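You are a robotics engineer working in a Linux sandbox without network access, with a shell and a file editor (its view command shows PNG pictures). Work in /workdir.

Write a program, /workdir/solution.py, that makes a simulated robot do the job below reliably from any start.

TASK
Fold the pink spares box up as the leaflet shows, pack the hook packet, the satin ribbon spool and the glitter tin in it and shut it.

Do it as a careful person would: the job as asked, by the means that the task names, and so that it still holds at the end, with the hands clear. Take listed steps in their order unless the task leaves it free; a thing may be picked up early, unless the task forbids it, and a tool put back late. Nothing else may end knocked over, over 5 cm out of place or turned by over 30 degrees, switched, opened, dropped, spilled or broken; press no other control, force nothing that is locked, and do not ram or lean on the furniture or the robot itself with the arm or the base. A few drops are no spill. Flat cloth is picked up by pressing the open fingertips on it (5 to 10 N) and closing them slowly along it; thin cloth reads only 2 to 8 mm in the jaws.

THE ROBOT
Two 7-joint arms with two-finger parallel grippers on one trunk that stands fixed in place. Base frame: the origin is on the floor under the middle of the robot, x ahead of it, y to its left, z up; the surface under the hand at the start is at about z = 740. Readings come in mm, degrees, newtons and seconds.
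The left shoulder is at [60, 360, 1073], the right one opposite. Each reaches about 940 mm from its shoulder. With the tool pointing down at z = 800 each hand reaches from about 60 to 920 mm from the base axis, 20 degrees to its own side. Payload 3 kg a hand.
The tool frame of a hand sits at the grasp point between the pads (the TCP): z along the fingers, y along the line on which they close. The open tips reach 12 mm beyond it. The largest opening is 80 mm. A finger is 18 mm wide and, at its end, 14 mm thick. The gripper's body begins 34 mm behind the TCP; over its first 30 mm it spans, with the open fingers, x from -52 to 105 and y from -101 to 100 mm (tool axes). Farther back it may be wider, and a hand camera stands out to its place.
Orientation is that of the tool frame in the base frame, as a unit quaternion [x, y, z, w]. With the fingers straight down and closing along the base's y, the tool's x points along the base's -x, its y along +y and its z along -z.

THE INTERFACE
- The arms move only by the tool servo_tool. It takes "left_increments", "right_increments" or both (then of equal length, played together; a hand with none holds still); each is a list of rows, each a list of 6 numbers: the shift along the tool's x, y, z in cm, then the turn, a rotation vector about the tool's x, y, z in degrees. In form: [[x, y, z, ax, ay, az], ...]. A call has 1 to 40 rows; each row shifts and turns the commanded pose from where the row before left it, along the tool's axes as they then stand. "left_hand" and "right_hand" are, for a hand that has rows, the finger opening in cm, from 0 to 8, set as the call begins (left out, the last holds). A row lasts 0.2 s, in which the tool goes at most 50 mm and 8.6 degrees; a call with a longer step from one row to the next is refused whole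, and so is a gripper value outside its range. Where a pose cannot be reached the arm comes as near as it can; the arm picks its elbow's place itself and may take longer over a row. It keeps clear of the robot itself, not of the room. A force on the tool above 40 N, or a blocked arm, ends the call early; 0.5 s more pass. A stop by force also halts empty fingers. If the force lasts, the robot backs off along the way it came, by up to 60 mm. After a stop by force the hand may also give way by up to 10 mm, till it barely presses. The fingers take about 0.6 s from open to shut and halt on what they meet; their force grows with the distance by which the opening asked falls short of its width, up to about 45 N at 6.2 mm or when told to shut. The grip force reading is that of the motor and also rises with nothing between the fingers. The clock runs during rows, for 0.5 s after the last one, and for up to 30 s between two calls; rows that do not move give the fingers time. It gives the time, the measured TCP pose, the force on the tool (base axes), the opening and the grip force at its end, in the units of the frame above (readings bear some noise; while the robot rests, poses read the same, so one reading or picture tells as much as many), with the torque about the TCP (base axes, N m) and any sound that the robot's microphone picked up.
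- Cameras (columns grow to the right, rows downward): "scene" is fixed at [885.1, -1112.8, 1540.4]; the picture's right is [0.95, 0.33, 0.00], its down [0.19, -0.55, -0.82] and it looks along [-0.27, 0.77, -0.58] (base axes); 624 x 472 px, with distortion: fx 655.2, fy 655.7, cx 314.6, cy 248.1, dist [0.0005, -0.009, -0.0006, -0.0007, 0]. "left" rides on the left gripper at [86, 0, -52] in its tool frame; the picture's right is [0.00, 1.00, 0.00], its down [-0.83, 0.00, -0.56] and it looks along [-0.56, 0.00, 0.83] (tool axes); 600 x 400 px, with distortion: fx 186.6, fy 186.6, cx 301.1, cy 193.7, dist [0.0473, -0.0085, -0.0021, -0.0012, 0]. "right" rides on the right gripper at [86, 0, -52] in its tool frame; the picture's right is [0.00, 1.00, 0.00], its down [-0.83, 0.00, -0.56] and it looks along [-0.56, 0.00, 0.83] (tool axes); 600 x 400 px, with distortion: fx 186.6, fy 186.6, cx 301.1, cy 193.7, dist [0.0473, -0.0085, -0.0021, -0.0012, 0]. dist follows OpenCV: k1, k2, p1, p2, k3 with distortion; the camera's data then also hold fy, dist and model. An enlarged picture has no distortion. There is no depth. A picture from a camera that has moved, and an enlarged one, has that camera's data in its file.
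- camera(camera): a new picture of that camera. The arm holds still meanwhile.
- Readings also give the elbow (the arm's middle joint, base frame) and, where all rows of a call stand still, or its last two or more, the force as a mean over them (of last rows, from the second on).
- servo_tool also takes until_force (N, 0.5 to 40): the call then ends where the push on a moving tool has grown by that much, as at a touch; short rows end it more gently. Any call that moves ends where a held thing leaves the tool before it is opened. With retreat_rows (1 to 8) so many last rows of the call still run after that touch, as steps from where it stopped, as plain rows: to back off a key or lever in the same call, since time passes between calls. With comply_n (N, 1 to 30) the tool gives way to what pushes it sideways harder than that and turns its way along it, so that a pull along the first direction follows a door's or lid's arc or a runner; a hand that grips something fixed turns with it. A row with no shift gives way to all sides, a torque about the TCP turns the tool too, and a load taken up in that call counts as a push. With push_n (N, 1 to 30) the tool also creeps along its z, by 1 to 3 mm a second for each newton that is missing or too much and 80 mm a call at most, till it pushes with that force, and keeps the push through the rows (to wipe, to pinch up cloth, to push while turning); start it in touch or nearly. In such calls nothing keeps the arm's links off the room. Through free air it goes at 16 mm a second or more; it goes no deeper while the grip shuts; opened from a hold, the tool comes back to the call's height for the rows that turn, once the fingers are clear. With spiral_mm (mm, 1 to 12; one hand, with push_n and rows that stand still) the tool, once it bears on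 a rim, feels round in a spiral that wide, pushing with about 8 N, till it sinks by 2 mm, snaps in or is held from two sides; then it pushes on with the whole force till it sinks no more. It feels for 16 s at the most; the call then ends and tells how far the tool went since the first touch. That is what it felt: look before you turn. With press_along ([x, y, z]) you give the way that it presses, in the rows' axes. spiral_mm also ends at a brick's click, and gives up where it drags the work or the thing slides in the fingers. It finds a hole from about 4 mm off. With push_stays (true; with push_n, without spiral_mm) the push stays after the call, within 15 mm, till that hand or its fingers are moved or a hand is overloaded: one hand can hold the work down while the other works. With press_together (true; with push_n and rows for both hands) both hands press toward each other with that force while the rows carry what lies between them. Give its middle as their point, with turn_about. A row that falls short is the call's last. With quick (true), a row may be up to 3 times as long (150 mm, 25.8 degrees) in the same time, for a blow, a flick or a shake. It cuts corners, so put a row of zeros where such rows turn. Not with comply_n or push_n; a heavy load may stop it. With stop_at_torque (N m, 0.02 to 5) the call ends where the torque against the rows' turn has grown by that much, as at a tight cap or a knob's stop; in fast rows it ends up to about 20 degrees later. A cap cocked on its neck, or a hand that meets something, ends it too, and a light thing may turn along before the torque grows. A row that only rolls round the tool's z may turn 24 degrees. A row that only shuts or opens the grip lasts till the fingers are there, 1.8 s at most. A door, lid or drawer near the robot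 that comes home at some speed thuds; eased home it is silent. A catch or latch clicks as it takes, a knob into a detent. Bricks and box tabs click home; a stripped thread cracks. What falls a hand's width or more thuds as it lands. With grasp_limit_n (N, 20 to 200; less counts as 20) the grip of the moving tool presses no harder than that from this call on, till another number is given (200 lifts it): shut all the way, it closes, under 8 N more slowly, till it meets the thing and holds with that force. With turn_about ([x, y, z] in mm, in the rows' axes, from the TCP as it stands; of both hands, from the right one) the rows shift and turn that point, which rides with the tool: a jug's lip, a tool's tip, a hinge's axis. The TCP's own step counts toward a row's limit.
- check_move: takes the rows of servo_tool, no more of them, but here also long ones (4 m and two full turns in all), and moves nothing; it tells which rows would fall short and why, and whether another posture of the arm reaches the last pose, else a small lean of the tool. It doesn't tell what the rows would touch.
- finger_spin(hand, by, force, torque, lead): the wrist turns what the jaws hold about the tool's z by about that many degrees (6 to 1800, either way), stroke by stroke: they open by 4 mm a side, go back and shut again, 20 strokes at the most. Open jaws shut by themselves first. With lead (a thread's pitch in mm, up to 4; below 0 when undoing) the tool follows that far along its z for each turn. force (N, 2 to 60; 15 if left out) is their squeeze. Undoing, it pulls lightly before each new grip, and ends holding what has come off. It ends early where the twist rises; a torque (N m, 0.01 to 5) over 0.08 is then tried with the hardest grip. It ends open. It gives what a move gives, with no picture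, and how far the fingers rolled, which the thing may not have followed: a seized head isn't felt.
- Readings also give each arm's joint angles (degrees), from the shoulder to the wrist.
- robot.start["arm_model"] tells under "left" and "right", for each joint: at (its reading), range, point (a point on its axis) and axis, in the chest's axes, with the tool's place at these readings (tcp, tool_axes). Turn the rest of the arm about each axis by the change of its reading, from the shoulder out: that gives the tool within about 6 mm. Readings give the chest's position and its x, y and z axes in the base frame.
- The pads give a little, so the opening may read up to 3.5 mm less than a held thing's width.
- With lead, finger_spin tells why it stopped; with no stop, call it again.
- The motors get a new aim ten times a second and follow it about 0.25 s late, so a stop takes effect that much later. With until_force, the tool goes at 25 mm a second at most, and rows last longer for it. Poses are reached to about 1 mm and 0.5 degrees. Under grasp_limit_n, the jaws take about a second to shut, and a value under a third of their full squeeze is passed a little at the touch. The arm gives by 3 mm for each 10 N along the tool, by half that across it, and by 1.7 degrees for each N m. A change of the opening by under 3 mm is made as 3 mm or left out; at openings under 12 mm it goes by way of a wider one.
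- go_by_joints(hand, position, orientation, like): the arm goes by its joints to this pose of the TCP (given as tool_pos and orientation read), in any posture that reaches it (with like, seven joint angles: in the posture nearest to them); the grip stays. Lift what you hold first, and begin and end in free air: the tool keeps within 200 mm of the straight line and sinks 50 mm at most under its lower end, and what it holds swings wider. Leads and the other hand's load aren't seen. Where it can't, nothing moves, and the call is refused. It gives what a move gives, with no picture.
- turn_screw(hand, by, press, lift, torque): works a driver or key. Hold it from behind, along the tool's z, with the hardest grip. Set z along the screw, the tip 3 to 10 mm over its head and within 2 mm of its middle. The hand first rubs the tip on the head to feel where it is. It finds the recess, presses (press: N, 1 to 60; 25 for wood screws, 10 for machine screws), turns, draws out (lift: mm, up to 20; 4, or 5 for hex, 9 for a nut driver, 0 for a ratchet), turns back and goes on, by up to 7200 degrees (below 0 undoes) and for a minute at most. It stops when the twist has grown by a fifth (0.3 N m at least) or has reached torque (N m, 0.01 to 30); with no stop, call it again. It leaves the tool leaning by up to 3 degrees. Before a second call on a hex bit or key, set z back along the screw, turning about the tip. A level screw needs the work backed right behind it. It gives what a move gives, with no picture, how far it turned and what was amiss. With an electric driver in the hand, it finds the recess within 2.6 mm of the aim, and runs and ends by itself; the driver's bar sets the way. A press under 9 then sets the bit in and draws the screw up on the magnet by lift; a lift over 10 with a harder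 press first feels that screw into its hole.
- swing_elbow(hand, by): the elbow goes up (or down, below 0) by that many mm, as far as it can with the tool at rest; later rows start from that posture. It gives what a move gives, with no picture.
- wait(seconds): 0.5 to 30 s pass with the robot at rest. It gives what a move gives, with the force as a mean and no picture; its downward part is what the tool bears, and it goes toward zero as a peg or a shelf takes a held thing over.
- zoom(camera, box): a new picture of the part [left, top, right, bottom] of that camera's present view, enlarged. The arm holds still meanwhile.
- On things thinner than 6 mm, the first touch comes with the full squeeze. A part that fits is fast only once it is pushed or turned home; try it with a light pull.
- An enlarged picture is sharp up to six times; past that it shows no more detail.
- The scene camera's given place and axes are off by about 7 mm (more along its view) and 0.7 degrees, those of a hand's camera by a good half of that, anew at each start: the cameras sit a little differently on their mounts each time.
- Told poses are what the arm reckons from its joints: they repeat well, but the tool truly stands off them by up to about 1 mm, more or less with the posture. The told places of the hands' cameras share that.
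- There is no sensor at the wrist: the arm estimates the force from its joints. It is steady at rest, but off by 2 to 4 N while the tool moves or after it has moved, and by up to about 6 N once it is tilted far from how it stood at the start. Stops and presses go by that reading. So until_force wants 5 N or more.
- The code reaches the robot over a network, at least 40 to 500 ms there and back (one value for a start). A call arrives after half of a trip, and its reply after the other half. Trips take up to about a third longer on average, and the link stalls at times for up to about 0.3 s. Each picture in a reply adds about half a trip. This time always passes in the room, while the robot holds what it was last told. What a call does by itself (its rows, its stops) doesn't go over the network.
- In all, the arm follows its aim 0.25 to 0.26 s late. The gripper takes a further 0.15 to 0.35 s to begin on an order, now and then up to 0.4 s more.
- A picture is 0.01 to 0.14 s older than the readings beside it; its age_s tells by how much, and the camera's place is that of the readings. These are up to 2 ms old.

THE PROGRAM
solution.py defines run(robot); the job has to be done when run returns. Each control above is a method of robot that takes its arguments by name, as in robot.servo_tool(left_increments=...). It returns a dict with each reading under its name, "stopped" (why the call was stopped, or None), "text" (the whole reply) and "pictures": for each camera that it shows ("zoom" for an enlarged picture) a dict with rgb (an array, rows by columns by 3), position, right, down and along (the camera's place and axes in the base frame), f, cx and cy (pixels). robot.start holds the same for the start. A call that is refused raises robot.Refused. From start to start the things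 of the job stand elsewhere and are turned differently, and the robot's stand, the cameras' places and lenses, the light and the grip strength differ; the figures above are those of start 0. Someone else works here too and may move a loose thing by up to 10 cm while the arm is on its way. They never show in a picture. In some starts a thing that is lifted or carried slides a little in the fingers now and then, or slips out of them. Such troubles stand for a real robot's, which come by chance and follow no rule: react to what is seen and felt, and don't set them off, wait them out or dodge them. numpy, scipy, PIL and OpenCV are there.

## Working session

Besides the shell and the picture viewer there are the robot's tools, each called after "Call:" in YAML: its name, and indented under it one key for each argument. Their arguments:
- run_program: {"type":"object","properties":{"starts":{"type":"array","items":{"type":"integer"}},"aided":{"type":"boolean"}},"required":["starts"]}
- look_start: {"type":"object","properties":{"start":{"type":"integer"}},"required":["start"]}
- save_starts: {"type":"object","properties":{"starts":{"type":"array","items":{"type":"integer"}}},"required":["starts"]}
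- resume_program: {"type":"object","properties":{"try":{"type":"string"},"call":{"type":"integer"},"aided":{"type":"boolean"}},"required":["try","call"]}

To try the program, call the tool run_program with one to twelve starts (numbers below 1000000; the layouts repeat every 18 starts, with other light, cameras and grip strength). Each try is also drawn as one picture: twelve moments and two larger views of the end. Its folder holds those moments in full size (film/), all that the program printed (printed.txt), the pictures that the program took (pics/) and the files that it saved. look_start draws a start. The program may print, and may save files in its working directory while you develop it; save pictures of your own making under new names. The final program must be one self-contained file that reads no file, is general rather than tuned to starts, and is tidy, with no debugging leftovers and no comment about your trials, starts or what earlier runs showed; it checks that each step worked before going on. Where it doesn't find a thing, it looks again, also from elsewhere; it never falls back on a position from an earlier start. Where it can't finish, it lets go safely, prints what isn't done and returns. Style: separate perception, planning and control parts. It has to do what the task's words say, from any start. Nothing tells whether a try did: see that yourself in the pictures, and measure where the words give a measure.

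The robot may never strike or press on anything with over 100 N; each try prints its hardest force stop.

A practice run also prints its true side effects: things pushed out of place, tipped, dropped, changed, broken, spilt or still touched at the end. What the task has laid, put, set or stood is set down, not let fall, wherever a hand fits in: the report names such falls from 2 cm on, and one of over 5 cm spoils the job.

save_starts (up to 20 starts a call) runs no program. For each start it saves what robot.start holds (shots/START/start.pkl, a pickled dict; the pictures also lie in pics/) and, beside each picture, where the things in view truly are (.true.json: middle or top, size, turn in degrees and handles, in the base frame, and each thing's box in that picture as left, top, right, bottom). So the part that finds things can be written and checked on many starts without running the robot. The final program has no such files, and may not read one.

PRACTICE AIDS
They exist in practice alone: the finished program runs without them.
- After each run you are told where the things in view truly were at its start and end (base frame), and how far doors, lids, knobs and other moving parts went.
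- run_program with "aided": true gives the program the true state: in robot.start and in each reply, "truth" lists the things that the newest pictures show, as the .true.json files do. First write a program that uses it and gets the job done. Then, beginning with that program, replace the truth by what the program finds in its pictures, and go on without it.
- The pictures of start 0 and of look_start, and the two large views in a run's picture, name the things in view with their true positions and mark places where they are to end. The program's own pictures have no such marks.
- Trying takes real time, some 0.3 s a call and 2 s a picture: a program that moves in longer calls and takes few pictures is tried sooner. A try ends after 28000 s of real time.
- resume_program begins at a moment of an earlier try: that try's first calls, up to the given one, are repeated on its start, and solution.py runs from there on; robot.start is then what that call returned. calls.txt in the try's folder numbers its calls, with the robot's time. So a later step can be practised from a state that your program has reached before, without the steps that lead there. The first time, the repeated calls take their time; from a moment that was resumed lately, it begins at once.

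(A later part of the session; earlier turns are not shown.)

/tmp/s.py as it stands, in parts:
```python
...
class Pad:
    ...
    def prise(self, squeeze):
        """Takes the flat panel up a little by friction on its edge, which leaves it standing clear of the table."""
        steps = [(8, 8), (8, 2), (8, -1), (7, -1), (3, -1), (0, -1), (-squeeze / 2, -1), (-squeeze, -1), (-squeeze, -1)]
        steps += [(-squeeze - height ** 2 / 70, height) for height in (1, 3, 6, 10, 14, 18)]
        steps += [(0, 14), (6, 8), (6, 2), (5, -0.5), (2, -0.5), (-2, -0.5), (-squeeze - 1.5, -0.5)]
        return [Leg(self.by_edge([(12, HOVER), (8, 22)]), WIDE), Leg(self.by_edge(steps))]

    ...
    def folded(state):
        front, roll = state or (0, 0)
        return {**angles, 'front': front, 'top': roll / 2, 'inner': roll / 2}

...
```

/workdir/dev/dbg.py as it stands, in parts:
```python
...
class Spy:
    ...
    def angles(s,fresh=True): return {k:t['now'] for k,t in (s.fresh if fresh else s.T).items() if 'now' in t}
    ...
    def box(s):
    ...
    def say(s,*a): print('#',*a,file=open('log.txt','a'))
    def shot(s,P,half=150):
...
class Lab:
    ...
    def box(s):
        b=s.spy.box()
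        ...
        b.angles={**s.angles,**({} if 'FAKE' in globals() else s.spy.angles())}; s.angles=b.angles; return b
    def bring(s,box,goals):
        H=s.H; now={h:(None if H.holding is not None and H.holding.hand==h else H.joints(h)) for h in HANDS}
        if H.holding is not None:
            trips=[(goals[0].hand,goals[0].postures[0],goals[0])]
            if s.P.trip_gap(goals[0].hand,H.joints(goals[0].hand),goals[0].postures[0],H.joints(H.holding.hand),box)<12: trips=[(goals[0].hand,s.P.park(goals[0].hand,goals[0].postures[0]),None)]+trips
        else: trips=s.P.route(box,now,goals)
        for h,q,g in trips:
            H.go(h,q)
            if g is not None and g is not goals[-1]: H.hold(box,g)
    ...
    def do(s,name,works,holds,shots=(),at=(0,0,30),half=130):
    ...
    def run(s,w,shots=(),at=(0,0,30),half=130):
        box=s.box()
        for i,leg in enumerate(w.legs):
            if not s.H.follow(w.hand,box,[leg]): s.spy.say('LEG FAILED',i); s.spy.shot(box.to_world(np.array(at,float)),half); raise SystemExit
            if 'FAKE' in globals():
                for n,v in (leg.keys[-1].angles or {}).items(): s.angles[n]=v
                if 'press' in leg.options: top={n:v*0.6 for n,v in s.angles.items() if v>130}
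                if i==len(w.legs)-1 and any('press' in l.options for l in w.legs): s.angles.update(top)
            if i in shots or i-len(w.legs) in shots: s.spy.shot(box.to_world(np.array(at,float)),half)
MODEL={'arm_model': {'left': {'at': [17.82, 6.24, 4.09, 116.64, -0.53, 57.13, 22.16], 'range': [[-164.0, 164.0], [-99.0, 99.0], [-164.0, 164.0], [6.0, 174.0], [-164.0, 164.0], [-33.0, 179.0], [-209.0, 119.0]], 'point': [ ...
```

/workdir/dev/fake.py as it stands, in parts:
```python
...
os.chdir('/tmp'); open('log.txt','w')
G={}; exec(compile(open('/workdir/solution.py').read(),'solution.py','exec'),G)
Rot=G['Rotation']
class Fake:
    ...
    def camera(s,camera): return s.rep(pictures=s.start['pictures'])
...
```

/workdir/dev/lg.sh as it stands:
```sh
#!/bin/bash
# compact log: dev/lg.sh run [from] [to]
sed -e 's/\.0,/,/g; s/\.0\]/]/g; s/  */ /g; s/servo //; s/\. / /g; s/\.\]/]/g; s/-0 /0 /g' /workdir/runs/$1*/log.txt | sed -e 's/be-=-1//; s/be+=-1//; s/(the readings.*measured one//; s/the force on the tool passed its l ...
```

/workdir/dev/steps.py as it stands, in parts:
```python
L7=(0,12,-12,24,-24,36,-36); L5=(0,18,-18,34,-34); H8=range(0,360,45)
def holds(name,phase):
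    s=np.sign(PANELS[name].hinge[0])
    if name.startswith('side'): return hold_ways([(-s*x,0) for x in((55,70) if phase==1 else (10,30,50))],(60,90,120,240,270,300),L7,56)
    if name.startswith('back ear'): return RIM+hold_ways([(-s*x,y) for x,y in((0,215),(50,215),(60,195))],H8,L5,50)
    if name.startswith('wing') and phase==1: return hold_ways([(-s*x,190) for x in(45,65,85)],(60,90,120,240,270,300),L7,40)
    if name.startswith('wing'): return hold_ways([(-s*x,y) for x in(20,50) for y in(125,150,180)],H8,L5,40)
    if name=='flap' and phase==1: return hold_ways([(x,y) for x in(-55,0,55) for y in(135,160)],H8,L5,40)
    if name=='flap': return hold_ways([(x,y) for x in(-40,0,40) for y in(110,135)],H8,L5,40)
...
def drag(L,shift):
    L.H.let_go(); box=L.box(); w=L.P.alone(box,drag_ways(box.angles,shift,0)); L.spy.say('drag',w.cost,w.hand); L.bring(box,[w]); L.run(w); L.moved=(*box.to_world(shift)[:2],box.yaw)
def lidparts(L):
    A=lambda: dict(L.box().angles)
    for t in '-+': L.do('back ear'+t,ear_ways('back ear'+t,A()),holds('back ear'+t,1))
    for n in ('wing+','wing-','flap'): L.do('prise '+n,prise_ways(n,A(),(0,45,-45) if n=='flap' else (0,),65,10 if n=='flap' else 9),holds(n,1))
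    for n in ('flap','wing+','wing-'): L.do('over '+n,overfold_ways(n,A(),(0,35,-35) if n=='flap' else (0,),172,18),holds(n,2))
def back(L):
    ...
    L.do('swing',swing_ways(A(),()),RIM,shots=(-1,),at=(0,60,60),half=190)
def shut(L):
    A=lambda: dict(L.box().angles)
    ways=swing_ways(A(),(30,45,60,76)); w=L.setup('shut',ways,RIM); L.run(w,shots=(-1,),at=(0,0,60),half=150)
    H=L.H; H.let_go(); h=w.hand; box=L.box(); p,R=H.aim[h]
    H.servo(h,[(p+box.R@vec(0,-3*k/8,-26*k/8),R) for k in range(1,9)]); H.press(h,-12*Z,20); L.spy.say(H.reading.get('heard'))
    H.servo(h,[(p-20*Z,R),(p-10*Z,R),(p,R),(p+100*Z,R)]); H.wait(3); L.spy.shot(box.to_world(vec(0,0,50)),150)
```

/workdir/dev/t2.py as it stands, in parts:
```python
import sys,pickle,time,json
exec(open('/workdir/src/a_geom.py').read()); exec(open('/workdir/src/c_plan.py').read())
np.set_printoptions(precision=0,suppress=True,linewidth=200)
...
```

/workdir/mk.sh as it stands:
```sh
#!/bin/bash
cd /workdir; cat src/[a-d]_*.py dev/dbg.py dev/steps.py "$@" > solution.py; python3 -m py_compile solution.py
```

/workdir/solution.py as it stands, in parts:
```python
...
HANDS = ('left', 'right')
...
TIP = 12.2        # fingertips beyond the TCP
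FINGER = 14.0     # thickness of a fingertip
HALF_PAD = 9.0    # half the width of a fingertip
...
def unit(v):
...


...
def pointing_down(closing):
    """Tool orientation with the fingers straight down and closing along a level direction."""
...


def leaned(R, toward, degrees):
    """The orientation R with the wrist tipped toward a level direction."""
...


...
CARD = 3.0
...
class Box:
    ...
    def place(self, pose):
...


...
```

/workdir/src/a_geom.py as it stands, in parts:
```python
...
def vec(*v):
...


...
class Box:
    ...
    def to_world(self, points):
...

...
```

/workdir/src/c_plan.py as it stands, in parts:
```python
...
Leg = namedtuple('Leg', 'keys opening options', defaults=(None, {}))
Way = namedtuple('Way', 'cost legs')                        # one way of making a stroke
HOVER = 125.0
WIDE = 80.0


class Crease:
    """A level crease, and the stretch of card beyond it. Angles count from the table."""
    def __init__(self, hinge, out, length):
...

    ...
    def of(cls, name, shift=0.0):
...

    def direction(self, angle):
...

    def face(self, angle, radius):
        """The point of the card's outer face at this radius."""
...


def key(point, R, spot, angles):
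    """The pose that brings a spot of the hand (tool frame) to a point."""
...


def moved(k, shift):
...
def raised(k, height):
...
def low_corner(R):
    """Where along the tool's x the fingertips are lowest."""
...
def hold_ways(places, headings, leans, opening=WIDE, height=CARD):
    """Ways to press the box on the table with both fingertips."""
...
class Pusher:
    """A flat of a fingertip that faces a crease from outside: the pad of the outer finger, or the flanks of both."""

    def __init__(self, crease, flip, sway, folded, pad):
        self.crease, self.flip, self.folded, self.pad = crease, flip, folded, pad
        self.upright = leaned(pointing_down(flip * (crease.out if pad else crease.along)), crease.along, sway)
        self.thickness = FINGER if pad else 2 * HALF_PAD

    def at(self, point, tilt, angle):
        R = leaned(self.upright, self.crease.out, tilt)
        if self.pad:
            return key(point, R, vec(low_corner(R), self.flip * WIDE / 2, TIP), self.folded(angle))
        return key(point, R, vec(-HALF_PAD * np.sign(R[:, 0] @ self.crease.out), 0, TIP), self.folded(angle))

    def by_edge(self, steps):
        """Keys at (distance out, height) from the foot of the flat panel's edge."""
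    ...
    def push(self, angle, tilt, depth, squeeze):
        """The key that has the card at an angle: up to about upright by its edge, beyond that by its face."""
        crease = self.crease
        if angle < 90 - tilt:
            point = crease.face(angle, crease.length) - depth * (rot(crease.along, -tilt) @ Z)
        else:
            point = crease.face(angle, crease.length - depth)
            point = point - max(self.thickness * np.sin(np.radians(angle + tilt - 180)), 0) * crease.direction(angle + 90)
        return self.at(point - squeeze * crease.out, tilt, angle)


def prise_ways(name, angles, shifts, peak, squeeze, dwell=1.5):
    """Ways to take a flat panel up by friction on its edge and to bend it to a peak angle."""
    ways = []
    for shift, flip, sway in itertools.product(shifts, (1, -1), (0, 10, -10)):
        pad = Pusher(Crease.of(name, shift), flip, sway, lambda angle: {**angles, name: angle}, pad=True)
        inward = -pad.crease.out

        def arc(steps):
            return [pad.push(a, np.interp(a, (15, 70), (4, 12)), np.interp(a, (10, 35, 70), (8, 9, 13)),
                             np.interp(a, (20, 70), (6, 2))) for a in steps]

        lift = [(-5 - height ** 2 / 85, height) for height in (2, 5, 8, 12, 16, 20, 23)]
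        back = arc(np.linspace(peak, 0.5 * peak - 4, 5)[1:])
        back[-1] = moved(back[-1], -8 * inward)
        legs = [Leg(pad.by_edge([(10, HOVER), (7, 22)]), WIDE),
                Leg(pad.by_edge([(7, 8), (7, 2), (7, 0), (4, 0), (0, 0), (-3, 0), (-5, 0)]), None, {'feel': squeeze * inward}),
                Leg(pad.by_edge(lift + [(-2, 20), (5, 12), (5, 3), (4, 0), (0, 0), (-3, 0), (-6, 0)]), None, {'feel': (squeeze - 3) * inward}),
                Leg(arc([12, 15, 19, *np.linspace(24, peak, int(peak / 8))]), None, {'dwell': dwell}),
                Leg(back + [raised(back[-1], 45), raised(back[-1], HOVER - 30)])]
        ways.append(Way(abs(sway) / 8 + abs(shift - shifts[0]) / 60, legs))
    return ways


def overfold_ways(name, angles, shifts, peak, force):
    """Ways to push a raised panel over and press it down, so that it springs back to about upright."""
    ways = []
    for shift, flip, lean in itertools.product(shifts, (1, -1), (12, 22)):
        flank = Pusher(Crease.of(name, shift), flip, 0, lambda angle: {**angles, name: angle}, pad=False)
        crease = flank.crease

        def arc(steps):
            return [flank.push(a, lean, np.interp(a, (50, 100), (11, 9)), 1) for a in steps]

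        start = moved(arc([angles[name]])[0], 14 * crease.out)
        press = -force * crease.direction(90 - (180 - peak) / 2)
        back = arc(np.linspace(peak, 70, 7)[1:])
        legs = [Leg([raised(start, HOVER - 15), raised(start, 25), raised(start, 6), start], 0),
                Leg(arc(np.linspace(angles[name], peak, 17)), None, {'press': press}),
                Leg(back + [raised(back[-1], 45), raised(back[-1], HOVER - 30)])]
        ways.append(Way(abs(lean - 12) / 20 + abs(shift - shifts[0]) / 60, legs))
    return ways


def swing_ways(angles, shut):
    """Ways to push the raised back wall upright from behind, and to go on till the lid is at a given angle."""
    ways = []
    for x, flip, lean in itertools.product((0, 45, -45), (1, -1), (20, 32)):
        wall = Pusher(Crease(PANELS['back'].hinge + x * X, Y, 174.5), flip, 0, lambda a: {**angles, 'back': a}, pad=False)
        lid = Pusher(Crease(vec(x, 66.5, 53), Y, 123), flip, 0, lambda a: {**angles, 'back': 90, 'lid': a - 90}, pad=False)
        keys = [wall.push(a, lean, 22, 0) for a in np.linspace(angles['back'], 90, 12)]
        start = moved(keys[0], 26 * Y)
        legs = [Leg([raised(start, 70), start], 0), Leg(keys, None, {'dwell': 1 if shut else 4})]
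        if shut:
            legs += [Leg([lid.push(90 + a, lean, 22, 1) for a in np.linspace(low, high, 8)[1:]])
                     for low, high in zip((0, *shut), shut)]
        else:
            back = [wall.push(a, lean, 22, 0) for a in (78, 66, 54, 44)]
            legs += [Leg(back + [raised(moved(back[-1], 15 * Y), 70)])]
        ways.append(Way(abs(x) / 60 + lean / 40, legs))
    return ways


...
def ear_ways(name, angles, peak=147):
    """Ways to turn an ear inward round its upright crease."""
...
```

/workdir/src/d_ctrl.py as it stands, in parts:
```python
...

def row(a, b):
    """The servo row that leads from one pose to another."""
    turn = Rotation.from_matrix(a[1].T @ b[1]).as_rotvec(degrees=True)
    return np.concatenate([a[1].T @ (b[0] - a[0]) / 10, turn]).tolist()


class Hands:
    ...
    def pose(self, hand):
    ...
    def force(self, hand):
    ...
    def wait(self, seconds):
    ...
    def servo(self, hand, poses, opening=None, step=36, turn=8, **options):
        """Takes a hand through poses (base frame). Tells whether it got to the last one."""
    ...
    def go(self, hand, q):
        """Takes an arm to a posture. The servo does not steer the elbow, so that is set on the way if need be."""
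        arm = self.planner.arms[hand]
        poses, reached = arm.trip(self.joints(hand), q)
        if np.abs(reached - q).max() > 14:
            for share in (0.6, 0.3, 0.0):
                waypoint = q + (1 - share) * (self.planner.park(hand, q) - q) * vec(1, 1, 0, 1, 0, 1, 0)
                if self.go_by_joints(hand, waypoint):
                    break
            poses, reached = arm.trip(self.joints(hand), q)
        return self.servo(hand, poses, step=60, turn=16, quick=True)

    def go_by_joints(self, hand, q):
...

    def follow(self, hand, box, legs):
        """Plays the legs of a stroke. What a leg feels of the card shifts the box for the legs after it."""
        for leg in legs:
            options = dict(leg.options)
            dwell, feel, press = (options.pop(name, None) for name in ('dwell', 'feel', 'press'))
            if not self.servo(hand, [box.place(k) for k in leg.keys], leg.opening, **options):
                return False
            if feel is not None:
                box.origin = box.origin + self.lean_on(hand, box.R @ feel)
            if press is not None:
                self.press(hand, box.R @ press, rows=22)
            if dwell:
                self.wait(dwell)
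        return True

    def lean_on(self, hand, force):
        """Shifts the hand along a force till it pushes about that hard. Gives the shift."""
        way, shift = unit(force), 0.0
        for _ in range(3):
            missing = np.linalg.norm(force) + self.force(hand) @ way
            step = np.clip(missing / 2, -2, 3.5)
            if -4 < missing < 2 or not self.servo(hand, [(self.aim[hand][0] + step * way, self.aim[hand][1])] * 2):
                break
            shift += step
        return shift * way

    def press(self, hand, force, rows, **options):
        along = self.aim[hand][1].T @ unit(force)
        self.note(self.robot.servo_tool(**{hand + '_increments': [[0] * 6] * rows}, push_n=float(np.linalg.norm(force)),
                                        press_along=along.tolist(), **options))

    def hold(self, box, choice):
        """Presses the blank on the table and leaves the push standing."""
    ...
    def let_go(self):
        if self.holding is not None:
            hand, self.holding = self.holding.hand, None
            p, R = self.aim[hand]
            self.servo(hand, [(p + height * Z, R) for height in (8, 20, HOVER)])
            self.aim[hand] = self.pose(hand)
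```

Call:
resume_program:
  try: "045_start1"
  call: 120
  aided: true

```text
start 1: the program ran to its end; ended at 380 s after 52 calls; force stops 2, the hardest at 40 N; side effects: spares box lid is still touched; spare ribbon is still touched; picture: runs/046_start1/film.png
truly, at the start (base frame, mm): pink spares box middle [542.0, 85.0, 741.0], turned 68.0 degrees; hook packet middle [822.0, 257.0, 749.0], turned 169.0 degrees; pink spares box inside top [540.0, 85.0, 743.0], turned 68.0 degrees; satin ribbon spool middle [524.0, 282.0, 749.0], turned 26.0 degrees; glitter tin middle [732.0, 210.0, 749.0], turned 6.0 degrees; box leaflet middle [590.0, 434.0, 873.0], turned 0.0 degrees; pink spares box left side middle [500.0, -20.0, 741.0], turned to -0.0 degrees (shut 90.0, open 0.0); pink spares box left front ear middle [586.0, -54.0, 741.0], turned to -0.0 degrees (shut 90.0, open 0.0); pink spares box left back ear middle [415.0, 15.0, 741.0], turned to 0.0 degrees (shut 90.0, open 0.0); pink spares box front wall middle [627.0, 50.0, 741.0], turned to -0.0 degrees (shut 90.0, open 0.0); pink spares box wall top middle [654.0, 39.0, 741.0], turned to -0.0 degrees (shut 90.0, open 0.0); pink spares box inner wall middle [680.0, 29.0, 741.0], turned to -0.0 degrees (shut 90.0, open 0.0); pink spares box back wall middle [456.0, 119.0, 741.0], turned to -0.0 degrees (shut 90.0, open 0.0); pink spares box left lid wing middle [335.0, 59.0, 741.0], turned to 0.0 degrees (shut 90.0, open 0.0); pink spares box lid middle [375.0, 151.0, 741.0], turned to -0.0 degrees (shut 90.0, open 0.0); pink spares box right side middle [583.0, 189.0, 741.0], turned to -0.0 degrees (shut 90.0, open 0.0)
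truly, at the end (base frame, mm): pink spares box middle [640.0, 57.0, 742.0], turned 69.0 degrees; hook packet middle [822.0, 257.0, 749.0], turned 169.0 degrees; pink spares box inside top [638.0, 57.0, 743.0], turned 69.0 degrees; satin ribbon spool middle [525.0, 285.0, 749.0], turned 27.0 degrees; glitter tin middle [732.0, 210.0, 749.0], turned 6.0 degrees; pink spares box left lid wing middle [434.0, 29.0, 742.0], turned to 0.6 degrees (shut 90.0, open 0.0); pink spares box right lid wing middle [507.0, 217.0, 742.0], turned to 0.3 degrees (shut 90.0, open 0.0); pink spares box lid middle [473.0, 122.0, 741.0], turned to 0.2 degrees (shut 90.0, open 0.0); pink spares box lid flap middle [396.0, 152.0, 741.0], turned to 0.2 degrees (shut 90.0, open 0.0); pink spares box back wall middle [554.0, 90.0, 742.0], turned to -0.3 degrees (shut 90.0, open 0.0); pink spares box left back ear middle [557.0, 26.0, 768.0], turned to 84.4 degrees (shut 90.0, open 0.0); pink spares box right back ear middle [600.0, 135.0, 768.0], turned to 84.6 degrees (shut 90.0, open 0.0); pink spares box left side middle [608.0, -24.0, 767.0], turned to 89.1 degrees (shut 90.0, open 0.0); pink spares box right side middle [672.0, 137.0, 767.0], turned to 89.1 degrees (shut 90.0, open 0.0); box leaflet middle [590.0, 434.0, 873.0], turned 0.0 degrees; pink spares box left front ear middle [678.0, -20.0, 768.0], turned to 89.6 degrees (shut 90.0, open 0.0)
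truly, parts that move: pink spares box left side turns from 90 (shut) to 0 (open) degrees: -0 at the start, -0 to 89.5 on the way, 89.1 at the end; pink spares box left front ear turns from 90 (shut) to 0 (open) degrees: -0 at the start, -0 to 89.6 on the way, 89.6 at the end; pink spares box left back ear turns from 90 (shut) to 0 (open) degrees: 0 at the start, -1.8 to 145.8 on the way, 84.4 at the end; pink spares box front wall turns from 90 (shut) to 0 (open) degrees: -0 at the start, -0 to 90.5 on the way, 89.4 at the end; pink spares box wall top turns from 90 (shut) to 0 (open) degrees: -0 at the start, -0 to 91.7 on the way, 88.1 at the end; pink spares box inner wall turns from 90 (shut) to 0 (open) degrees: -0 at the start, -0 to 120.9 on the way, 91.2 at the end; pink spares box back wall turns from 90 (shut) to 0 (open) degrees: -0 at the start, -3.1 to 0.5 on the way, -0.3 at the end; pink spares box left lid wing turns from 90 (shut) to 0 (open) degrees: 0 at the start, 0 to 0.6 on the way, 0.6 at the end
```

```bash
cd /workdir; W=190 dev/lg.sh 046 | sed -e 's/front=[0-9]*//; s/fe[+-]=[0-9]*//g; s/inner=[0-9]*//; s/top=[0-9]*//; s/  */ /g' | sed -n '1,12p;36,70p'
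```

```text
1 258s l 2 [626.6 117.2 879.5] F [ 1 0 -0] w 33.8 | [549, 93, 741] 68.0 side+=90 side-=90 
2 260s r 5 [434.4 88.3 867.1] F [ 0 1 -1] w 79.8 | [547, 92, 742] 69.0 side+=90 side-=90 
# drag 0.0 left
3 262s go_by l 0 [ 493.4 299.1 1090 ] F [2 0 2] w 33.8 | [547, 92, 742] 69.0 side+=90 side-=90 
4 264s l 2 [ 492.4 299.6 1090.8] F [-1 1 2] w 33.8 | [547, 92, 742] 69.0 side+=90 side-=90 
5 268s r 13 [ 494.1 -298.5 1080.7] F [0 -2 0] w 79.8 | [547, 92, 742] 69.0 side+=90 
6 271s l 16 [606.1 69 875.2] F [-1 1 2] w 33.8 | [547, 92, 742] 69.0 side+=90 side-=90 
7 273s l 5 [606.1 69.5 779.9] F [1 2 3] w 36.7 | [547, 92, 742] 69.0 side+=90 side-=90 
8 274s l 1 [606 69.5 780 ] F [1 2 3] w 9.6 | [547, 92, 742] 69.0 side+=90 side-=90 
9 277s l 10 [698.9 33.7 779.8] F [-1 2 2] w 9.6 | [640, 56, 742] 69.0 side+=90 side-=89 
10 278s l 1 [698.9 33.8 779.7] F [0 2 1] w 36.4 | [640, 57, 742] 69.0 side+=90 side-=89 
11 280s l 3 [699.1 33 874.6] F [0 0 3] w 36.4 | [640, 57, 742] 69.0 side+=90 side-=89 
33 344s l 36 [637.4 126.2 783.2] F [-7 0 5] w 2.6 | [640, 57, 742] 68.0 1 back=-3 be+=146 be-=84 lid=2 side+=89 
34 348s wait r 0 [426.8 91.2 756.7] F [-1 -5 28] w 49.9 | [640, 57, 742] 68.0 1 back=-3 be+=146 be-=84 lid=2 side+=89 
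35 352s l 14 [597.5 122.1 783.6] F [2 1 0] w 2.6 | [640, 56, 742] 68.0 back=-2 be+=88 be-=84 lid=1 side+=89 
36 353s l 1 [597.3 121.9 784 ] F [3 1 1] w 29.6 | [640, 56, 742] 68.0 back=-1 be+=85 be-=84 side+=89 
37 354s l 3 [598 123.7 879.4] F [0 1 1] w 29.6 | [640, 56, 742] 68.0 back=-1 be+=85 be-=84 side+=89 
# prise wing+ cost 3.0 gap 20 left 0.0 0.6 hold [-78.7 190 16.8] [-1 0 -0.2] 
38 357s r 5 [425.5 89.5 868.6] F [0 2 -0] w 49.7 | [639, 56, 742] 68.0 be+=85 be-=84 side+=89 
39 360s go_by l 0 [ 492.4 298.9 1091.1] F [0 1 1] w 29.6 | [639, 56, 742] 68.0 be+=85 be-=84 side+=89 side-=89 
40 361s l 2 [ 492.6 299 1090.9] F [0 1 0] w 29.6 | [639, 56, 742] 68.0 be+=85 be-=84 side+=89 side-=89 
41 364s go_by r 0 [499.9 -71.1 972.8] F [-1 1 -1] w 49.7 | [639, 56, 742] 68.0 be+=85 be-=84 side-=89 
42 366s r 6 [434.7 53.2 882 ] F [ 1 -1 0] w 49.7 | [639, 56, 742] 68.0 be+=85 be-=84 side+=89 side-=89 
43 368s r 7 [435.2 53.6 757 ] F [0 0 0] w 39.8 | [639, 56, 742] 68.0 be+=85 be-=84 side+=89 side-=89 
44 370s r 4 [435.8 53.9 755.8] F [-6 -5 28] w 39.0 | [640, 56, 742] 68.0 be+=85 be-=84 side+=89 side-=89 
45 372s l 9 [493.9 216.3 880.2] F [1 2 2] w 29.6 | [640, 56, 742] 68.0 be+=85 be-=84 side+=89 side-=89
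46 374s l 4 [492.1 212.5 776.9] F [2 1 2] w 79.8 | [640, 56, 742] 68.0 be+=85 be-=84 side+=89 side-=89
47 375s l 7 [492.8 212.4 773.4] F [2 1 4] w 79.8 stopped in row 2 (left hand): F at 40 N [10.4, 22.7, 7.4, 143.6, 3.2, 14, -7.3] [41.3, 34.4, 6.5, 129.3, 8.6, 5.3, -30.6] | [639, 56, 742] 6
48 376s r 4 [436.6 54.3 756 ] F [-8 -8 28] w 39.8 | [639, 56, 742] 68.0 be+=85 be-=84 side+=89 side-=89
49 378s l 8 [492.8 213.6 771.4] F [1 3 0] w 79.8 stopped in row 6 (left hand): F at 40 N [18.7, 22.7, -0.1, 143.9, -0.8, 12.9, -0.7] [41.3, 34.5, 6.5, 129, 8.4, 5.5, -30.3] | [640, 57, 742]
50 380s r 4 [437.4 54.6 755.9] F [-8 -7 27] w 39.8 | [640, 57, 742] 69.0 be+=85 be-=84 side+=89 side-=89
# LEG FAILED 1
```

View /workdir/runs/046_start1/film.png

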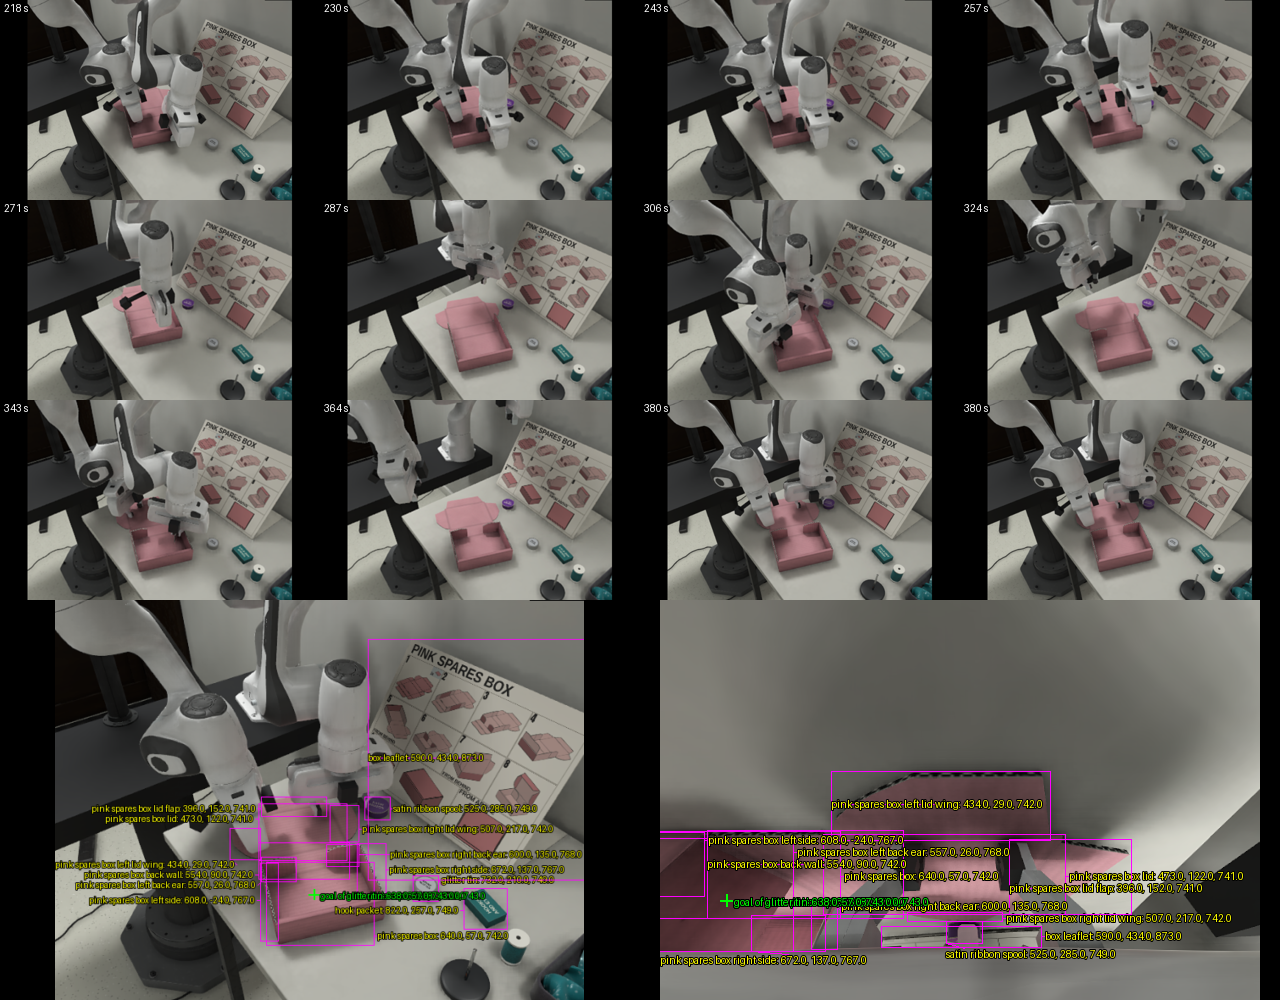

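```bash
cd /workdir; sed -n 156,160p runs/046_start1/calls.txt; python3 - <<'E'
s=open('dev/steps.py').read()
s=s.replace("def lidparts(L):\n    A=lambda: dict(L.box().angles)\n    for t in '-+': L.do('back ear'+t,ear_ways('back ear'+t,A()),holds('back ear'+t,1))\n","def backears(L):\n    A=lambda: dict(L.box().angles)\n    for t in '-+': L.do('back ear'+t,ear_ways('back ear'+t,A()),holds('back ear'+t,1))\ndef lidparts(L):\n    A=lambda: dict(L.box().angles)\n")
open('dev/steps.py','w').write(s)
E
cat > dev/x12.py <<'E'
def run(robot):
  try:
    L=Lab(robot); L.H.holding=None
    L.angles={'side+':90,'side-':90,'front ear+':90,'front ear-':90,'front':90,'top':90,'inner':90,'back ear+':85,'back ear-':85}
    drag(L,vec(-25,0,0)); lidparts(L); L.spy.shot(L.box().to_world(vec(0,110,30)),190); drag(L,vec(10,50,0)); back(L); shut(L)
  except SystemExit: pass
E
./mk.sh dev/x12.py
```

```text
156 352.9 s servo_tool
157 354.4 s servo_tool
158 357.0 s servo_tool
159 359.9 s go_by_joints
160 361.2 s servo_tool
```

Call:
resume_program:
  try: "046_start1"
  call: 158
  aided: true

```text
start 1: the program ran to its end; ended at 495 s after 62 calls; force stops 1, the hardest at 40 N; side effects: spares box back is still touched; spares box lid is still touched; picture: runs/047_start1/film.png
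truly, at the start (base frame, mm): pink spares box middle [542.0, 85.0, 741.0], turned 68.0 degrees; hook packet middle [822.0, 257.0, 749.0], turned 169.0 degrees; pink spares box inside top [540.0, 85.0, 743.0], turned 68.0 degrees; satin ribbon spool middle [524.0, 282.0, 749.0], turned 26.0 degrees; glitter tin middle [732.0, 210.0, 749.0], turned 6.0 degrees; box leaflet middle [590.0, 434.0, 873.0], turned 0.0 degrees; pink spares box left side middle [500.0, -20.0, 741.0], turned to -0.0 degrees (shut 90.0, open 0.0); pink spares box left front ear middle [586.0, -54.0, 741.0], turned to -0.0 degrees (shut 90.0, open 0.0); pink spares box left back ear middle [415.0, 15.0, 741.0], turned to 0.0 degrees (shut 90.0, open 0.0); pink spares box front wall middle [627.0, 50.0, 741.0], turned to -0.0 degrees (shut 90.0, open 0.0); pink spares box wall top middle [654.0, 39.0, 741.0], turned to -0.0 degrees (shut 90.0, open 0.0); pink spares box inner wall middle [680.0, 29.0, 741.0], turned to -0.0 degrees (shut 90.0, open 0.0); pink spares box back wall middle [456.0, 119.0, 741.0], turned to -0.0 degrees (shut 90.0, open 0.0); pink spares box left lid wing middle [335.0, 59.0, 741.0], turned to 0.0 degrees (shut 90.0, open 0.0); pink spares box lid middle [375.0, 151.0, 741.0], turned to -0.0 degrees (shut 90.0, open 0.0); pink spares box right side middle [583.0, 189.0, 741.0], turned to -0.0 degrees (shut 90.0, open 0.0)
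truly, at the end (base frame, mm): pink spares box middle [629.0, 23.0, 742.0], turned 66.0 degrees; hook packet middle [822.0, 257.0, 749.0], turned 169.0 degrees; pink spares box inside top [628.0, 24.0, 743.0], turned 66.0 degrees; satin ribbon spool middle [524.0, 282.0, 749.0], turned 26.0 degrees; glitter tin middle [732.0, 210.0, 749.0], turned 6.0 degrees; pink spares box back wall middle [545.0, 60.0, 741.0], turned to -0.0 degrees (shut 90.0, open 0.0); pink spares box right back ear middle [593.0, 103.0, 767.0], turned to 84.4 degrees (shut 90.0, open 0.0); pink spares box lid middle [465.0, 96.0, 742.0], turned to 0.9 degrees (shut 90.0, open 0.0); pink spares box right lid wing middle [503.0, 189.0, 745.0], turned to 8.3 degrees (shut 90.0, open 0.0); pink spares box left back ear middle [545.0, -4.0, 767.0], turned to 84.2 degrees (shut 90.0, open 0.0); pink spares box right side middle [665.0, 103.0, 767.0], turned to 89.0 degrees (shut 90.0, open 0.0); pink spares box lid flap middle [391.0, 128.0, 750.0], turned to 16.6 degrees (shut 90.0, open 0.0); pink spares box left lid wing middle [422.0, 4.0, 742.0], turned to -0.8 degrees (shut 90.0, open 0.0); pink spares box left side middle [594.0, -56.0, 767.0], turned to 89.0 degrees (shut 90.0, open 0.0); pink spares box inner wall middle [684.0, -1.0, 768.0], turned to 93.4 degrees (shut 90.0, open 0.0); pink spares box front wall middle [691.0, -4.0, 767.0], turned to 89.4 degrees (shut 90.0, open 0.0)
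truly, parts that move: pink spares box left side turns from 90 (shut) to 0 (open) degrees: -0 at the start, -0 to 89.5 on the way, 89 at the end; pink spares box left front ear turns from 90 (shut) to 0 (open) degrees: -0 at the start, -0 to -0 on the way, -0 at the end; pink spares box left back ear turns from 90 (shut) to 0 (open) degrees: 0 at the start, -1.8 to 145.8 on the way, 84.2 at the end; pink spares box front wall turns from 90 (shut) to 0 (open) degrees: -0 at the start, -0 to 89.5 on the way, 89.4 at the end; pink spares box wall top turns from 90 (shut) to 0 (open) degrees: -0 at the start, -0 to 90.1 on the way, 85.8 at the end; pink spares box inner wall turns from 90 (shut) to 0 (open) degrees: -0 at the start, -0 to 93.4 on the way, 93.4 at the end; pink spares box back wall turns from 90 (shut) to 0 (open) degrees: -0 at the start, -3.1 to 0.5 on the way, -0 at the end; pink spares box left lid wing turns from 90 (shut) to 0 (open) degrees: 0 at the start, -53.8 to 8.7 on the way, -0.8 at the end
```

```bash
cd /workdir; cat > dev/lc.sh <<'E'
#!/bin/bash
# very compact log: dev/lc.sh run 'regex of angle names to drop' from to
W=260 /workdir/dev/lg.sh $1 ${3:-1} ${4:-9999} | sed -E "s/ ($2)=-?[0-9]+//g; s/\[-?[0-9.]+, -?[0-9.]+, -?[0-9.]+, -?[0-9.]+, [^]]*\]//g; s/, 74[0-9]\]/]/; s/  */ /g" | grep -v ' go_by ' | awk '{ if ($1=="#" || $6+0<0 || 1) print }' | grep -Ev '\[ ?[-0-9.]+ [-0-9.]+ (8[6-9][0-9]|9[0-9][0-9]|1[0-9][0-9][0-9])[.0-9]* ?\] F' | cut -c1-${W:-170}
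E
chmod +x dev/lc.sh; dev/lc.sh 047 'front|fe.|inner|top|side.|be.'
```

```text
# drag 0.0 left
3 367s l 5 [698.1 31.8 779.6] F [1 2 3] w 35.6 | [639, 56] 68.0
4 368s l 1 [698.4 32.7 780.4] F [0 2 3] w 9.4 | [639, 56] 69.0
5 370s l 4 [688.5 9.5 780.2] F [1 2 0] w 9.6 | [629, 33] 69.0
6 371s l 1 [688.5 9.2 780.2] F [ 1 2 -0] w 36.4 | [629, 32] 69.0
# prise wing+ cost 3.0 gap 20 left 0.0 0.6 hold [-78.7 190 16.8] [-1 0 -0.2] 
10 380s r 7 [423.8 28.2 756.8] F [-1 0 2] w 39.8 | [629, 32] 69.0
11 382s r 4 [423.9 28.4 756.3] F [-7 -6 27] w 39.8 | [629, 32] 69.0
14 388s l 4 [481.4 189.7 777.1] F [ 0 -1 3] w 79.6 | [630, 32] 69.0
15 391s l 7 [479.7 183.1 755.6] F [ 6 14 5] w 80.1 | [630, 32] 68.0
16 392s l 2 [479.6 183.1 755.6] F [ 4 11 6] w 80.1 | [630, 32] 69.0
17 395s l 14 [479.8 183.2 755.6] F [ 5 12 1] w 80.1 | [630, 32] 68.0
18 396s l 2 [479.7 183.3 755.6] F [2 9 2] w 80.1 | [630, 32] 69.0
19 399s l 11 [478.2 176.1 790.6] F [14 35 5] w 80.1 | [628, 25, 754] 69.0 9 wing-=9
20 401s wait r 0 [424.2 24.2 756.2] F [ -6 -16 27] w 39.8 | [628, 26] 69.0 wing+=44 wing-=2
# prise wing- cost 4.6 gap 18 right 0.0 1.3 hold [ 78.7 190 16.8] [ 1 0 -0.2] 
22 406s r 5 [425.4 27.3 756.6] F [0 0 2] w 39.8 stopped in row 2 (right hand): F at 40 N | [629, 29] 69.0 wing+=17 wing-=1
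27 418s l 7 [480.7 171.4 757.8] F [0 1 6] w 39.5 | [629, 29] 69.0 wing+=16 wing-=1
28 420s l 4 [481.1 172.1 756 ] F [-8 3 27] w 39.5 | [629, 29] 69.0 1 wing+=2 wing-=1
30 424s r 4 [413.7 13.1 776.7] F [-2 -1 -0] w 79.8 | [629, 29] 69.0 1 wing+=1 wing-=1
31 426s r 7 [416.8 20.8 755.3] F [ -4 -10 2] w 80.1 | [630, 30] 69.0 1 wing+=1 wing-=1
32 430s r 14 [417.3 21.1 755.2] F [ -5 -12 4] w 80.1 | [631, 30] 69.0 wing-=1
33 431s r 2 [417.2 21.1 755.4] F [-3 -9 4] w 80.1 | [631, 30] 69.0 wing-=1
34 434s r 11 [423.9 38.5 785.2] F [-2 -8 -0] w 80.1 | [634, 38, 768] 68.0 18 wing+=18 wing-=-52
35 436s wait r 0 [424.1 39 784.9] F [-2 -7 -1] w 80.1 | [634, 38, 768] 68.0 18 wing+=18 wing-=-54
# prise flap cost 1.5 gap 24 left 0.9 0.0 hold [-55 135 15.2] [-0.7 -0.7 0 ] 
40 450s r 7 [486.7 30.5 756 ] F [-1 1 3] w 39.8 | [629, 30] 68.0 wing+=8 wing-=-2
41 451s r 4 [487.2 30.8 754.8] F [-8 -6 28] w 39.5 | [629, 31] 68.0 wing+=8
44 456s l 4 [412.2 165.1 777.6] F [0 2 4] w 79.6 | [629, 31] 68.0 wing+=8
45 458s l 7 [421.1 163 755.2] F [-8 5 3] w 80.1 | [631, 30] 68.0 wing+=8
46 462s l 14 [421.6 161.8 755.3] F [-7 5 4] w 80.1 | [631, 29] 68.0 wing+=8
47 465s l 11 [437.4 158.3 788.9] F [-15 13 14] w 80.1 | [634, 24] 66.0 flap=43 wing+=8
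48 467s wait r 0 [492.2 30.1 754.9] F [ 4 -6 27] w 39.8 | [634, 24] 66.0 flap=44 wing+=8
# over flap cost 6.9 gap 23 right 1.1 4.7 hold [ 36.6 113.4 17.4] [ 0.7 -0.7 -0.3] 
54 482s l 7 [545.5 103.6 758.1] F [0 3 6] w 39.5 | [629, 24] 66.0 1 flap=17 lid=1 wing+=8 wing-=-6
55 483s l 4 [546.1 103.4 756.8] F [-6 5 29] w 39.5 | [629, 23] 66.0 flap=17 lid=1 wing+=8
58 492s l 4 [546.3 103.3 756.8] F [-6 5 29] w 39.5 | [629, 23] 66.0 flap=17 wing+=8
60 495s l 4 [546.4 103.3 756.8] F [-6 5 29] w 39.5 | [629, 23] 66.0 flap=17 wing+=8
# LEG FAILED 0
```

```bash
cd /workdir
python3 - <<'E'
s=open('src/c_plan.py').read()
a=s.index("def prise_ways"); b=s.index("def swing_ways")
s=s[:a]+'''def prise_ways(name, angles, shifts, squeeze):
    """Ways to take a flat panel up by friction on its edge, far enough for the crease to keep a bend."""
    ways = []
    for shift, flip, sway, opening in itertools.product(shifts, (1, -1), (0, 10, -10), (WIDE, 62)):
        pad = Pusher(Crease.of(name, shift), flip, sway, lambda angle: {**angles, name: angle}, opening)
        push = {'push': -squeeze * pad.crease.out}
        lift = [pad.push(a, 4, 2, 0) for a in np.linspace(3, PRISED, 18)]
        legs = [Leg(pad.by_edge([(10, HOVER), (7, 22)]), opening), Leg(pad.by_edge([(7, 8), (7, 2), (7, 0), (4, -0.5), (1, -0.5)])),
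                Leg(pad.by_edge([(1, -0.5)] * 7), None, push), Leg(lift, None, {**push, 'dwell': 2}),
                Leg(pad.by_edge([(-5, 19), (2, 14), (8, 14), (8, 45), (8, HOVER)]))]
        ways.append(Way(abs(sway) / 8 + abs(shift - shifts[0]) / 60 + (opening < WIDE), legs))
    return ways


def overfold_ways(name, angles, shifts, peak, force):
    """Ways to push a raised panel over and press it down, so that it springs back to about upright."""
    ways = []
    for shift, flip, lean in itertools.product(shifts, (1, -1), (12, 22)):
        flank = Pusher(Crease.of(name, shift), flip, 0, lambda angle: {**angles, name: angle})
        crease = flank.crease

        def arc(steps):
            return [flank.push(a, np.interp(a, (35, 75), (2, lean)), 9, 0) for a in steps]

        low = max(angles[name] - 10, 12)
        start = moved(arc([low])[0], 9 * crease.out)
        press = -force * crease.direction(90 - (180 - peak) / 2)
        back = arc(np.linspace(peak, 70, 7)[1:])
        legs = [Leg([raised(start, HOVER), raised(start, 25), raised(start, 6), start], 0),
                Leg(arc(np.linspace(low, peak, 22)), None, {'press': press}),
                Leg(back + [raised(back[-1], 45), raised(back[-1], HOVER - 30)])]
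        ways.append(Way(abs(lean - 12) / 20 + abs(shift - shifts[0]) / 60, legs))
    return ways


'''+s[b:]
s=s.replace("WIDE = 80.0\n","WIDE = 80.0\nPRISED = 48.0\n")
s=s.replace('''    def __init__(self, crease, flip, sway, folded, pad):
        self.crease, self.flip, self.folded, self.pad = crease, flip, folded, pad
        self.upright = leaned(pointing_down(flip * (crease.out if pad else crease.along)), crease.along, sway)
        self.thickness = FINGER if pad else 2 * HALF_PAD
''','''    def __init__(self, crease, flip, sway, folded, opening=0):
        self.crease, self.flip, self.folded, self.opening = crease, flip, folded, opening
        self.upright = leaned(pointing_down(flip * (crease.out if opening else crease.along)), crease.along, sway)
        self.thickness = FINGER if opening else 2 * HALF_PAD
''').replace('''        if self.pad:
            return key(point, R, vec(low_corner(R), self.flip * WIDE / 2, TIP), self.folded(angle))''','''        if self.opening:
            return key(point, R, vec(low_corner(R), self.flip * self.opening / 2, TIP), self.folded(angle))''').replace(", pad=False)",")")
s=s.replace("point = crease.face(angle, crease.length) - depth","point = crease.face(angle, crease.length) + CARD / 2 * Z * (angle < 30) - depth") if 0 else s
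open('src/c_plan.py','w').write(s)
s=open('src/d_ctrl.py').read()
a=s.index("    def follow("); b=s.index("    def press(self")
s=s[:a]+'''    def follow(self, hand, box, legs):
        """Plays the legs of a stroke. What a push feels of the card shifts the box for the legs after it."""
        for leg in legs:
            options = dict(leg.options)
            dwell, push, press = (options.pop(name, None) for name in ('dwell', 'push', 'press'))
            if push is not None:
                push = box.R @ push
                options.update(push_n=float(np.linalg.norm(push)), press_along=(self.aim[hand][1].T @ unit(push)).tolist())
            if not self.servo(hand, [box.place(k) for k in leg.keys], leg.opening, **options):
                return False
            if push is not None:
                box.origin = box.origin + self.crept(hand, push)
            if press is not None:
                self.press(hand, box.R @ press, rows=22)
            if dwell:
                self.wait(dwell)
        return True

    def crept(self, hand, force):
        """How far a push has taken the hand along its force. The aim is put right by that."""
        p, R = self.aim[hand]
        give = R @ (GIVE * (R.T @ force))
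        shift = unit(force) * (unit(force) @ (self.pose(hand)[0] + give - p))
        self.aim[hand] = p + shift, R
        return shift

'''+s[b:]
s=s.replace("                                        press_along=along.tolist(), **options))\n","                                        press_along=along.tolist(), **options))\n        self.crept(hand, force)\n")
s=s.replace("def row(a, b):","GIVE = vec(0.15, 0.15, 0.3)     # how far the tool yields to a force along its axes, in mm/N\n\n\ndef row(a, b):")
s=s.replace('''            self.servo(hand, [(p + height * Z, R) for height in (8, 20, HOVER)])
            self.aim[hand] = self.pose(hand)''','''            self.servo(hand, [(p + height * Z, R) for height in (5, 15, 30, HOVER)])
            self.aim[hand] = self.pose(hand)''')
open('src/d_ctrl.py','w').write(s)
s=open('dev/steps.py').read()
s=s.replace("for x in(45,65,85)],(60,90,120,240,270,300),L7,40)","for x in(30,45)]+[(-s*x,150) for x in(15,35)],range(0,360,30),L7,50)")
s=s.replace("((55,70) if phase==1","((35,52) if phase==1")
s=s.replace("if name=='flap' and phase==1: return hold_ways([(x,y) for x in(-55,0,55) for y in(135,160)],H8,L5,40)","if name=='flap' and phase==1: return hold_ways([(x,y) for x in(-45,0,45) for y in(150,175)],H8,L5,50)")
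s=s.replace("prise_ways(n,A(),(0,45,-45) if n=='flap' else (0,),65,10 if n=='flap' else 9),holds(n,1))","prise_ways(n,A(),(0,40,-40) if n=='flap' else (0,),11),holds(n,1)); L.look(n)")
s=s.replace("172,18),holds(n,2))","172,18),holds(n,2)); L.look(n)")
open('dev/steps.py','w').write(s)
s=open('dev/dbg.py').read()
s=s.replace("    def bring(s,box,goals):","""    def look(s,n):
        if 'FAKE' in globals(): s.angles[n]=s.angles[n]*0.55 if s.angles[n]>1 else 22; return
        for i in range(3):
            if n in s.spy.fresh: break
            if i==0: s.H.wait(.5)
            else: s.spy.camera(camera=HANDS[i-1])
        s.box(); s.spy.say('==',n,s.angles.get(n),n in s.spy.fresh)
    def bring(s,box,goals):""")
s=s.replace("                if 'press' in leg.options: top={n:v*0.6 for n,v in s.angles.items() if v>130}\n                if i==len(w.legs)-1 and any('press' in l.options for l in w.legs): s.angles.update(top)\n","                if 'press' in leg.options: top={n:v for n,v in s.angles.items() if v>130}\n                if i==len(w.legs)-1 and any('press' in l.options for l in w.legs): s.angles.update(top)\n")
s=s.replace("s.spy.say('LEG FAILED',i);","s.spy.say('LEG FAILED',i,s.spy.last['text'][-300:] if 'FAKE' not in globals() else '');")
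open('dev/dbg.py','w').write(s)
E
sed -i 's/drag(L,vec(-25,0,0)); lidparts/lidparts/' dev/x12.py; cat > dev/x12f.py <<'E'
E
./mk.sh dev/x12.py; sed 's/    lidparts(L)/    drag(L,vec(-25,-100,0)); lidparts(L)/' solution.py > /tmp/sol.py; sed -i "s#open('/workdir/solution.py')#open(sys.argv[2] if len(sys.argv)>2 else '/workdir/solution.py')#" dev/fake.py; python3 dev/fake.py 1 /tmp/sol.py; W=400 dev/lg.sh 047 | tail -6; sed -n 163,166p runs/047_start1/calls.txt
```

```text
ok 296 s
# drag 0.0 left
# prise wing+ cost 7.5 gap 16 left 1.0 1.9 hold [-43.4 192.8  17.8] [0.5 0.8 0.4] 
# prise wing- cost 5.6 gap 19 right 1.0 2.0 hold [ 34.9 149.9  18.2] [-0.7 -0.4  0.6] 
# prise flap cost 4.5 gap 20 left 0.8 1.6 hold [-41.6 153.4  17.4] [-0.7 -0.7 -0.3] 
# over flap cost 3.2 gap 26 left 1.2 1.6 hold [-40.  114.8  17.4] [-0.  -1.  -0.3] 
# over wing+ cost 1.0 gap 27 left 0.1 0.7 hold [-50.  125.   15.2] [-0.7 -0.7  0. ] 
# over wing- cost 1.5 gap 27 right 0.0 1.3 hold [ 50.  125.   15.2] [ 0.7 -0.7  0. ] 
# drag 0.0 left
# lift back cost 1.5 gap 32 left 0.1 1.4 hold [-25.  -59.8  69.5] [0.  0.9 0.5] 
# swing cost 4.1 gap 26 right 1.6 2.1 hold [ 25.  -59.8  69.5] [-0.  -0.9 -0.5] 
# shut cost 222.2 gap 0 right 1.6 2.3 hold [ 25.  -59.8  69.5] [-0.  -0.9 -0.5] 
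# None

56 488s go_by r 0 [ 516.1 -107.6 957 ] F [1 1 1] w 39.8 | [629, 23, 742] 66.0 be+=84 be-=84 flap=17 front=89 inner=93 side+=89 side-=89 wing+=8
57 490s r 9 [481 -32.2 929.6] F [-1 2 0] w 39.8 right ha:row 4 (row 4: the arm would meet the other arm; short by 40.0 mm and 5.0 degrees) | [629, 23, 742] 66.0 be+=84 be-=84 flap=17 front=89 inner=93 side+=89 side-=89 wing+=8
58 492s l 4 [546.3 103.3 756.8] F [-6 5 29] w 39.5 | [629, 23, 742] 66.0 be+=84 be-=84 flap=17 front=89 inner=93 side+=89 side-=89 wing+=8
59 493s r 11 [481.2 -32.7 929.9] F [-1 3 0] w 0.0 right ha:row 1 (row 1: the arm would meet the other arm; short by 36.0 mm and 4.0 degrees) | [629, 23, 742] 66.0 be+=84 be-=84 flap=17 front=89 inner=93 side+=89 side-=89 wing+=8
60 495s l 4 [546.4 103.3 756.8] F [-6 5 29] w 39.5 | [629, 23, 742] 66.0 be+=84 be-=84 flap=17 front=89 inner=93 side+=89 side-=89 wing+=8
# LEG FAILED 0
163 370.0 s servo_tool
164 371.3 s servo_tool
165 372.6 s servo_tool
166 376.5 s go_by_joints
```

```bash
cd /workdir; python3 - <<'E'
s=open('src/d_ctrl.py').read()
s=s.replace("        return self.servo(hand, poses, step=60, turn=16, quick=True)","        return self.servo(hand, poses, step=60, turn=16, quick=True) or self.go_by_joints(hand, q)")
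open('src/d_ctrl.py','w').write(s)
s=open('dev/steps.py').read()
s=s[:s.index("def shut(L)")]
open('dev/steps.py','w').write(s)
E
cat > dev/x12.py <<'E'
def run(robot):
  try:
    L=Lab(robot); L.H.holding=None
    L.angles={'side+':90,'side-':90,'front ear+':90,'front ear-':90,'front':90,'top':90,'inner':90,'back ear+':85,'back ear-':85}
    lidparts(L); L.spy.shot(L.box().to_world(vec(0,110,30)),190); drag(L,vec(10,50,0)); back(L)
  except SystemExit: pass
E
./mk.sh dev/x12.py
```

```text
(no output)
```

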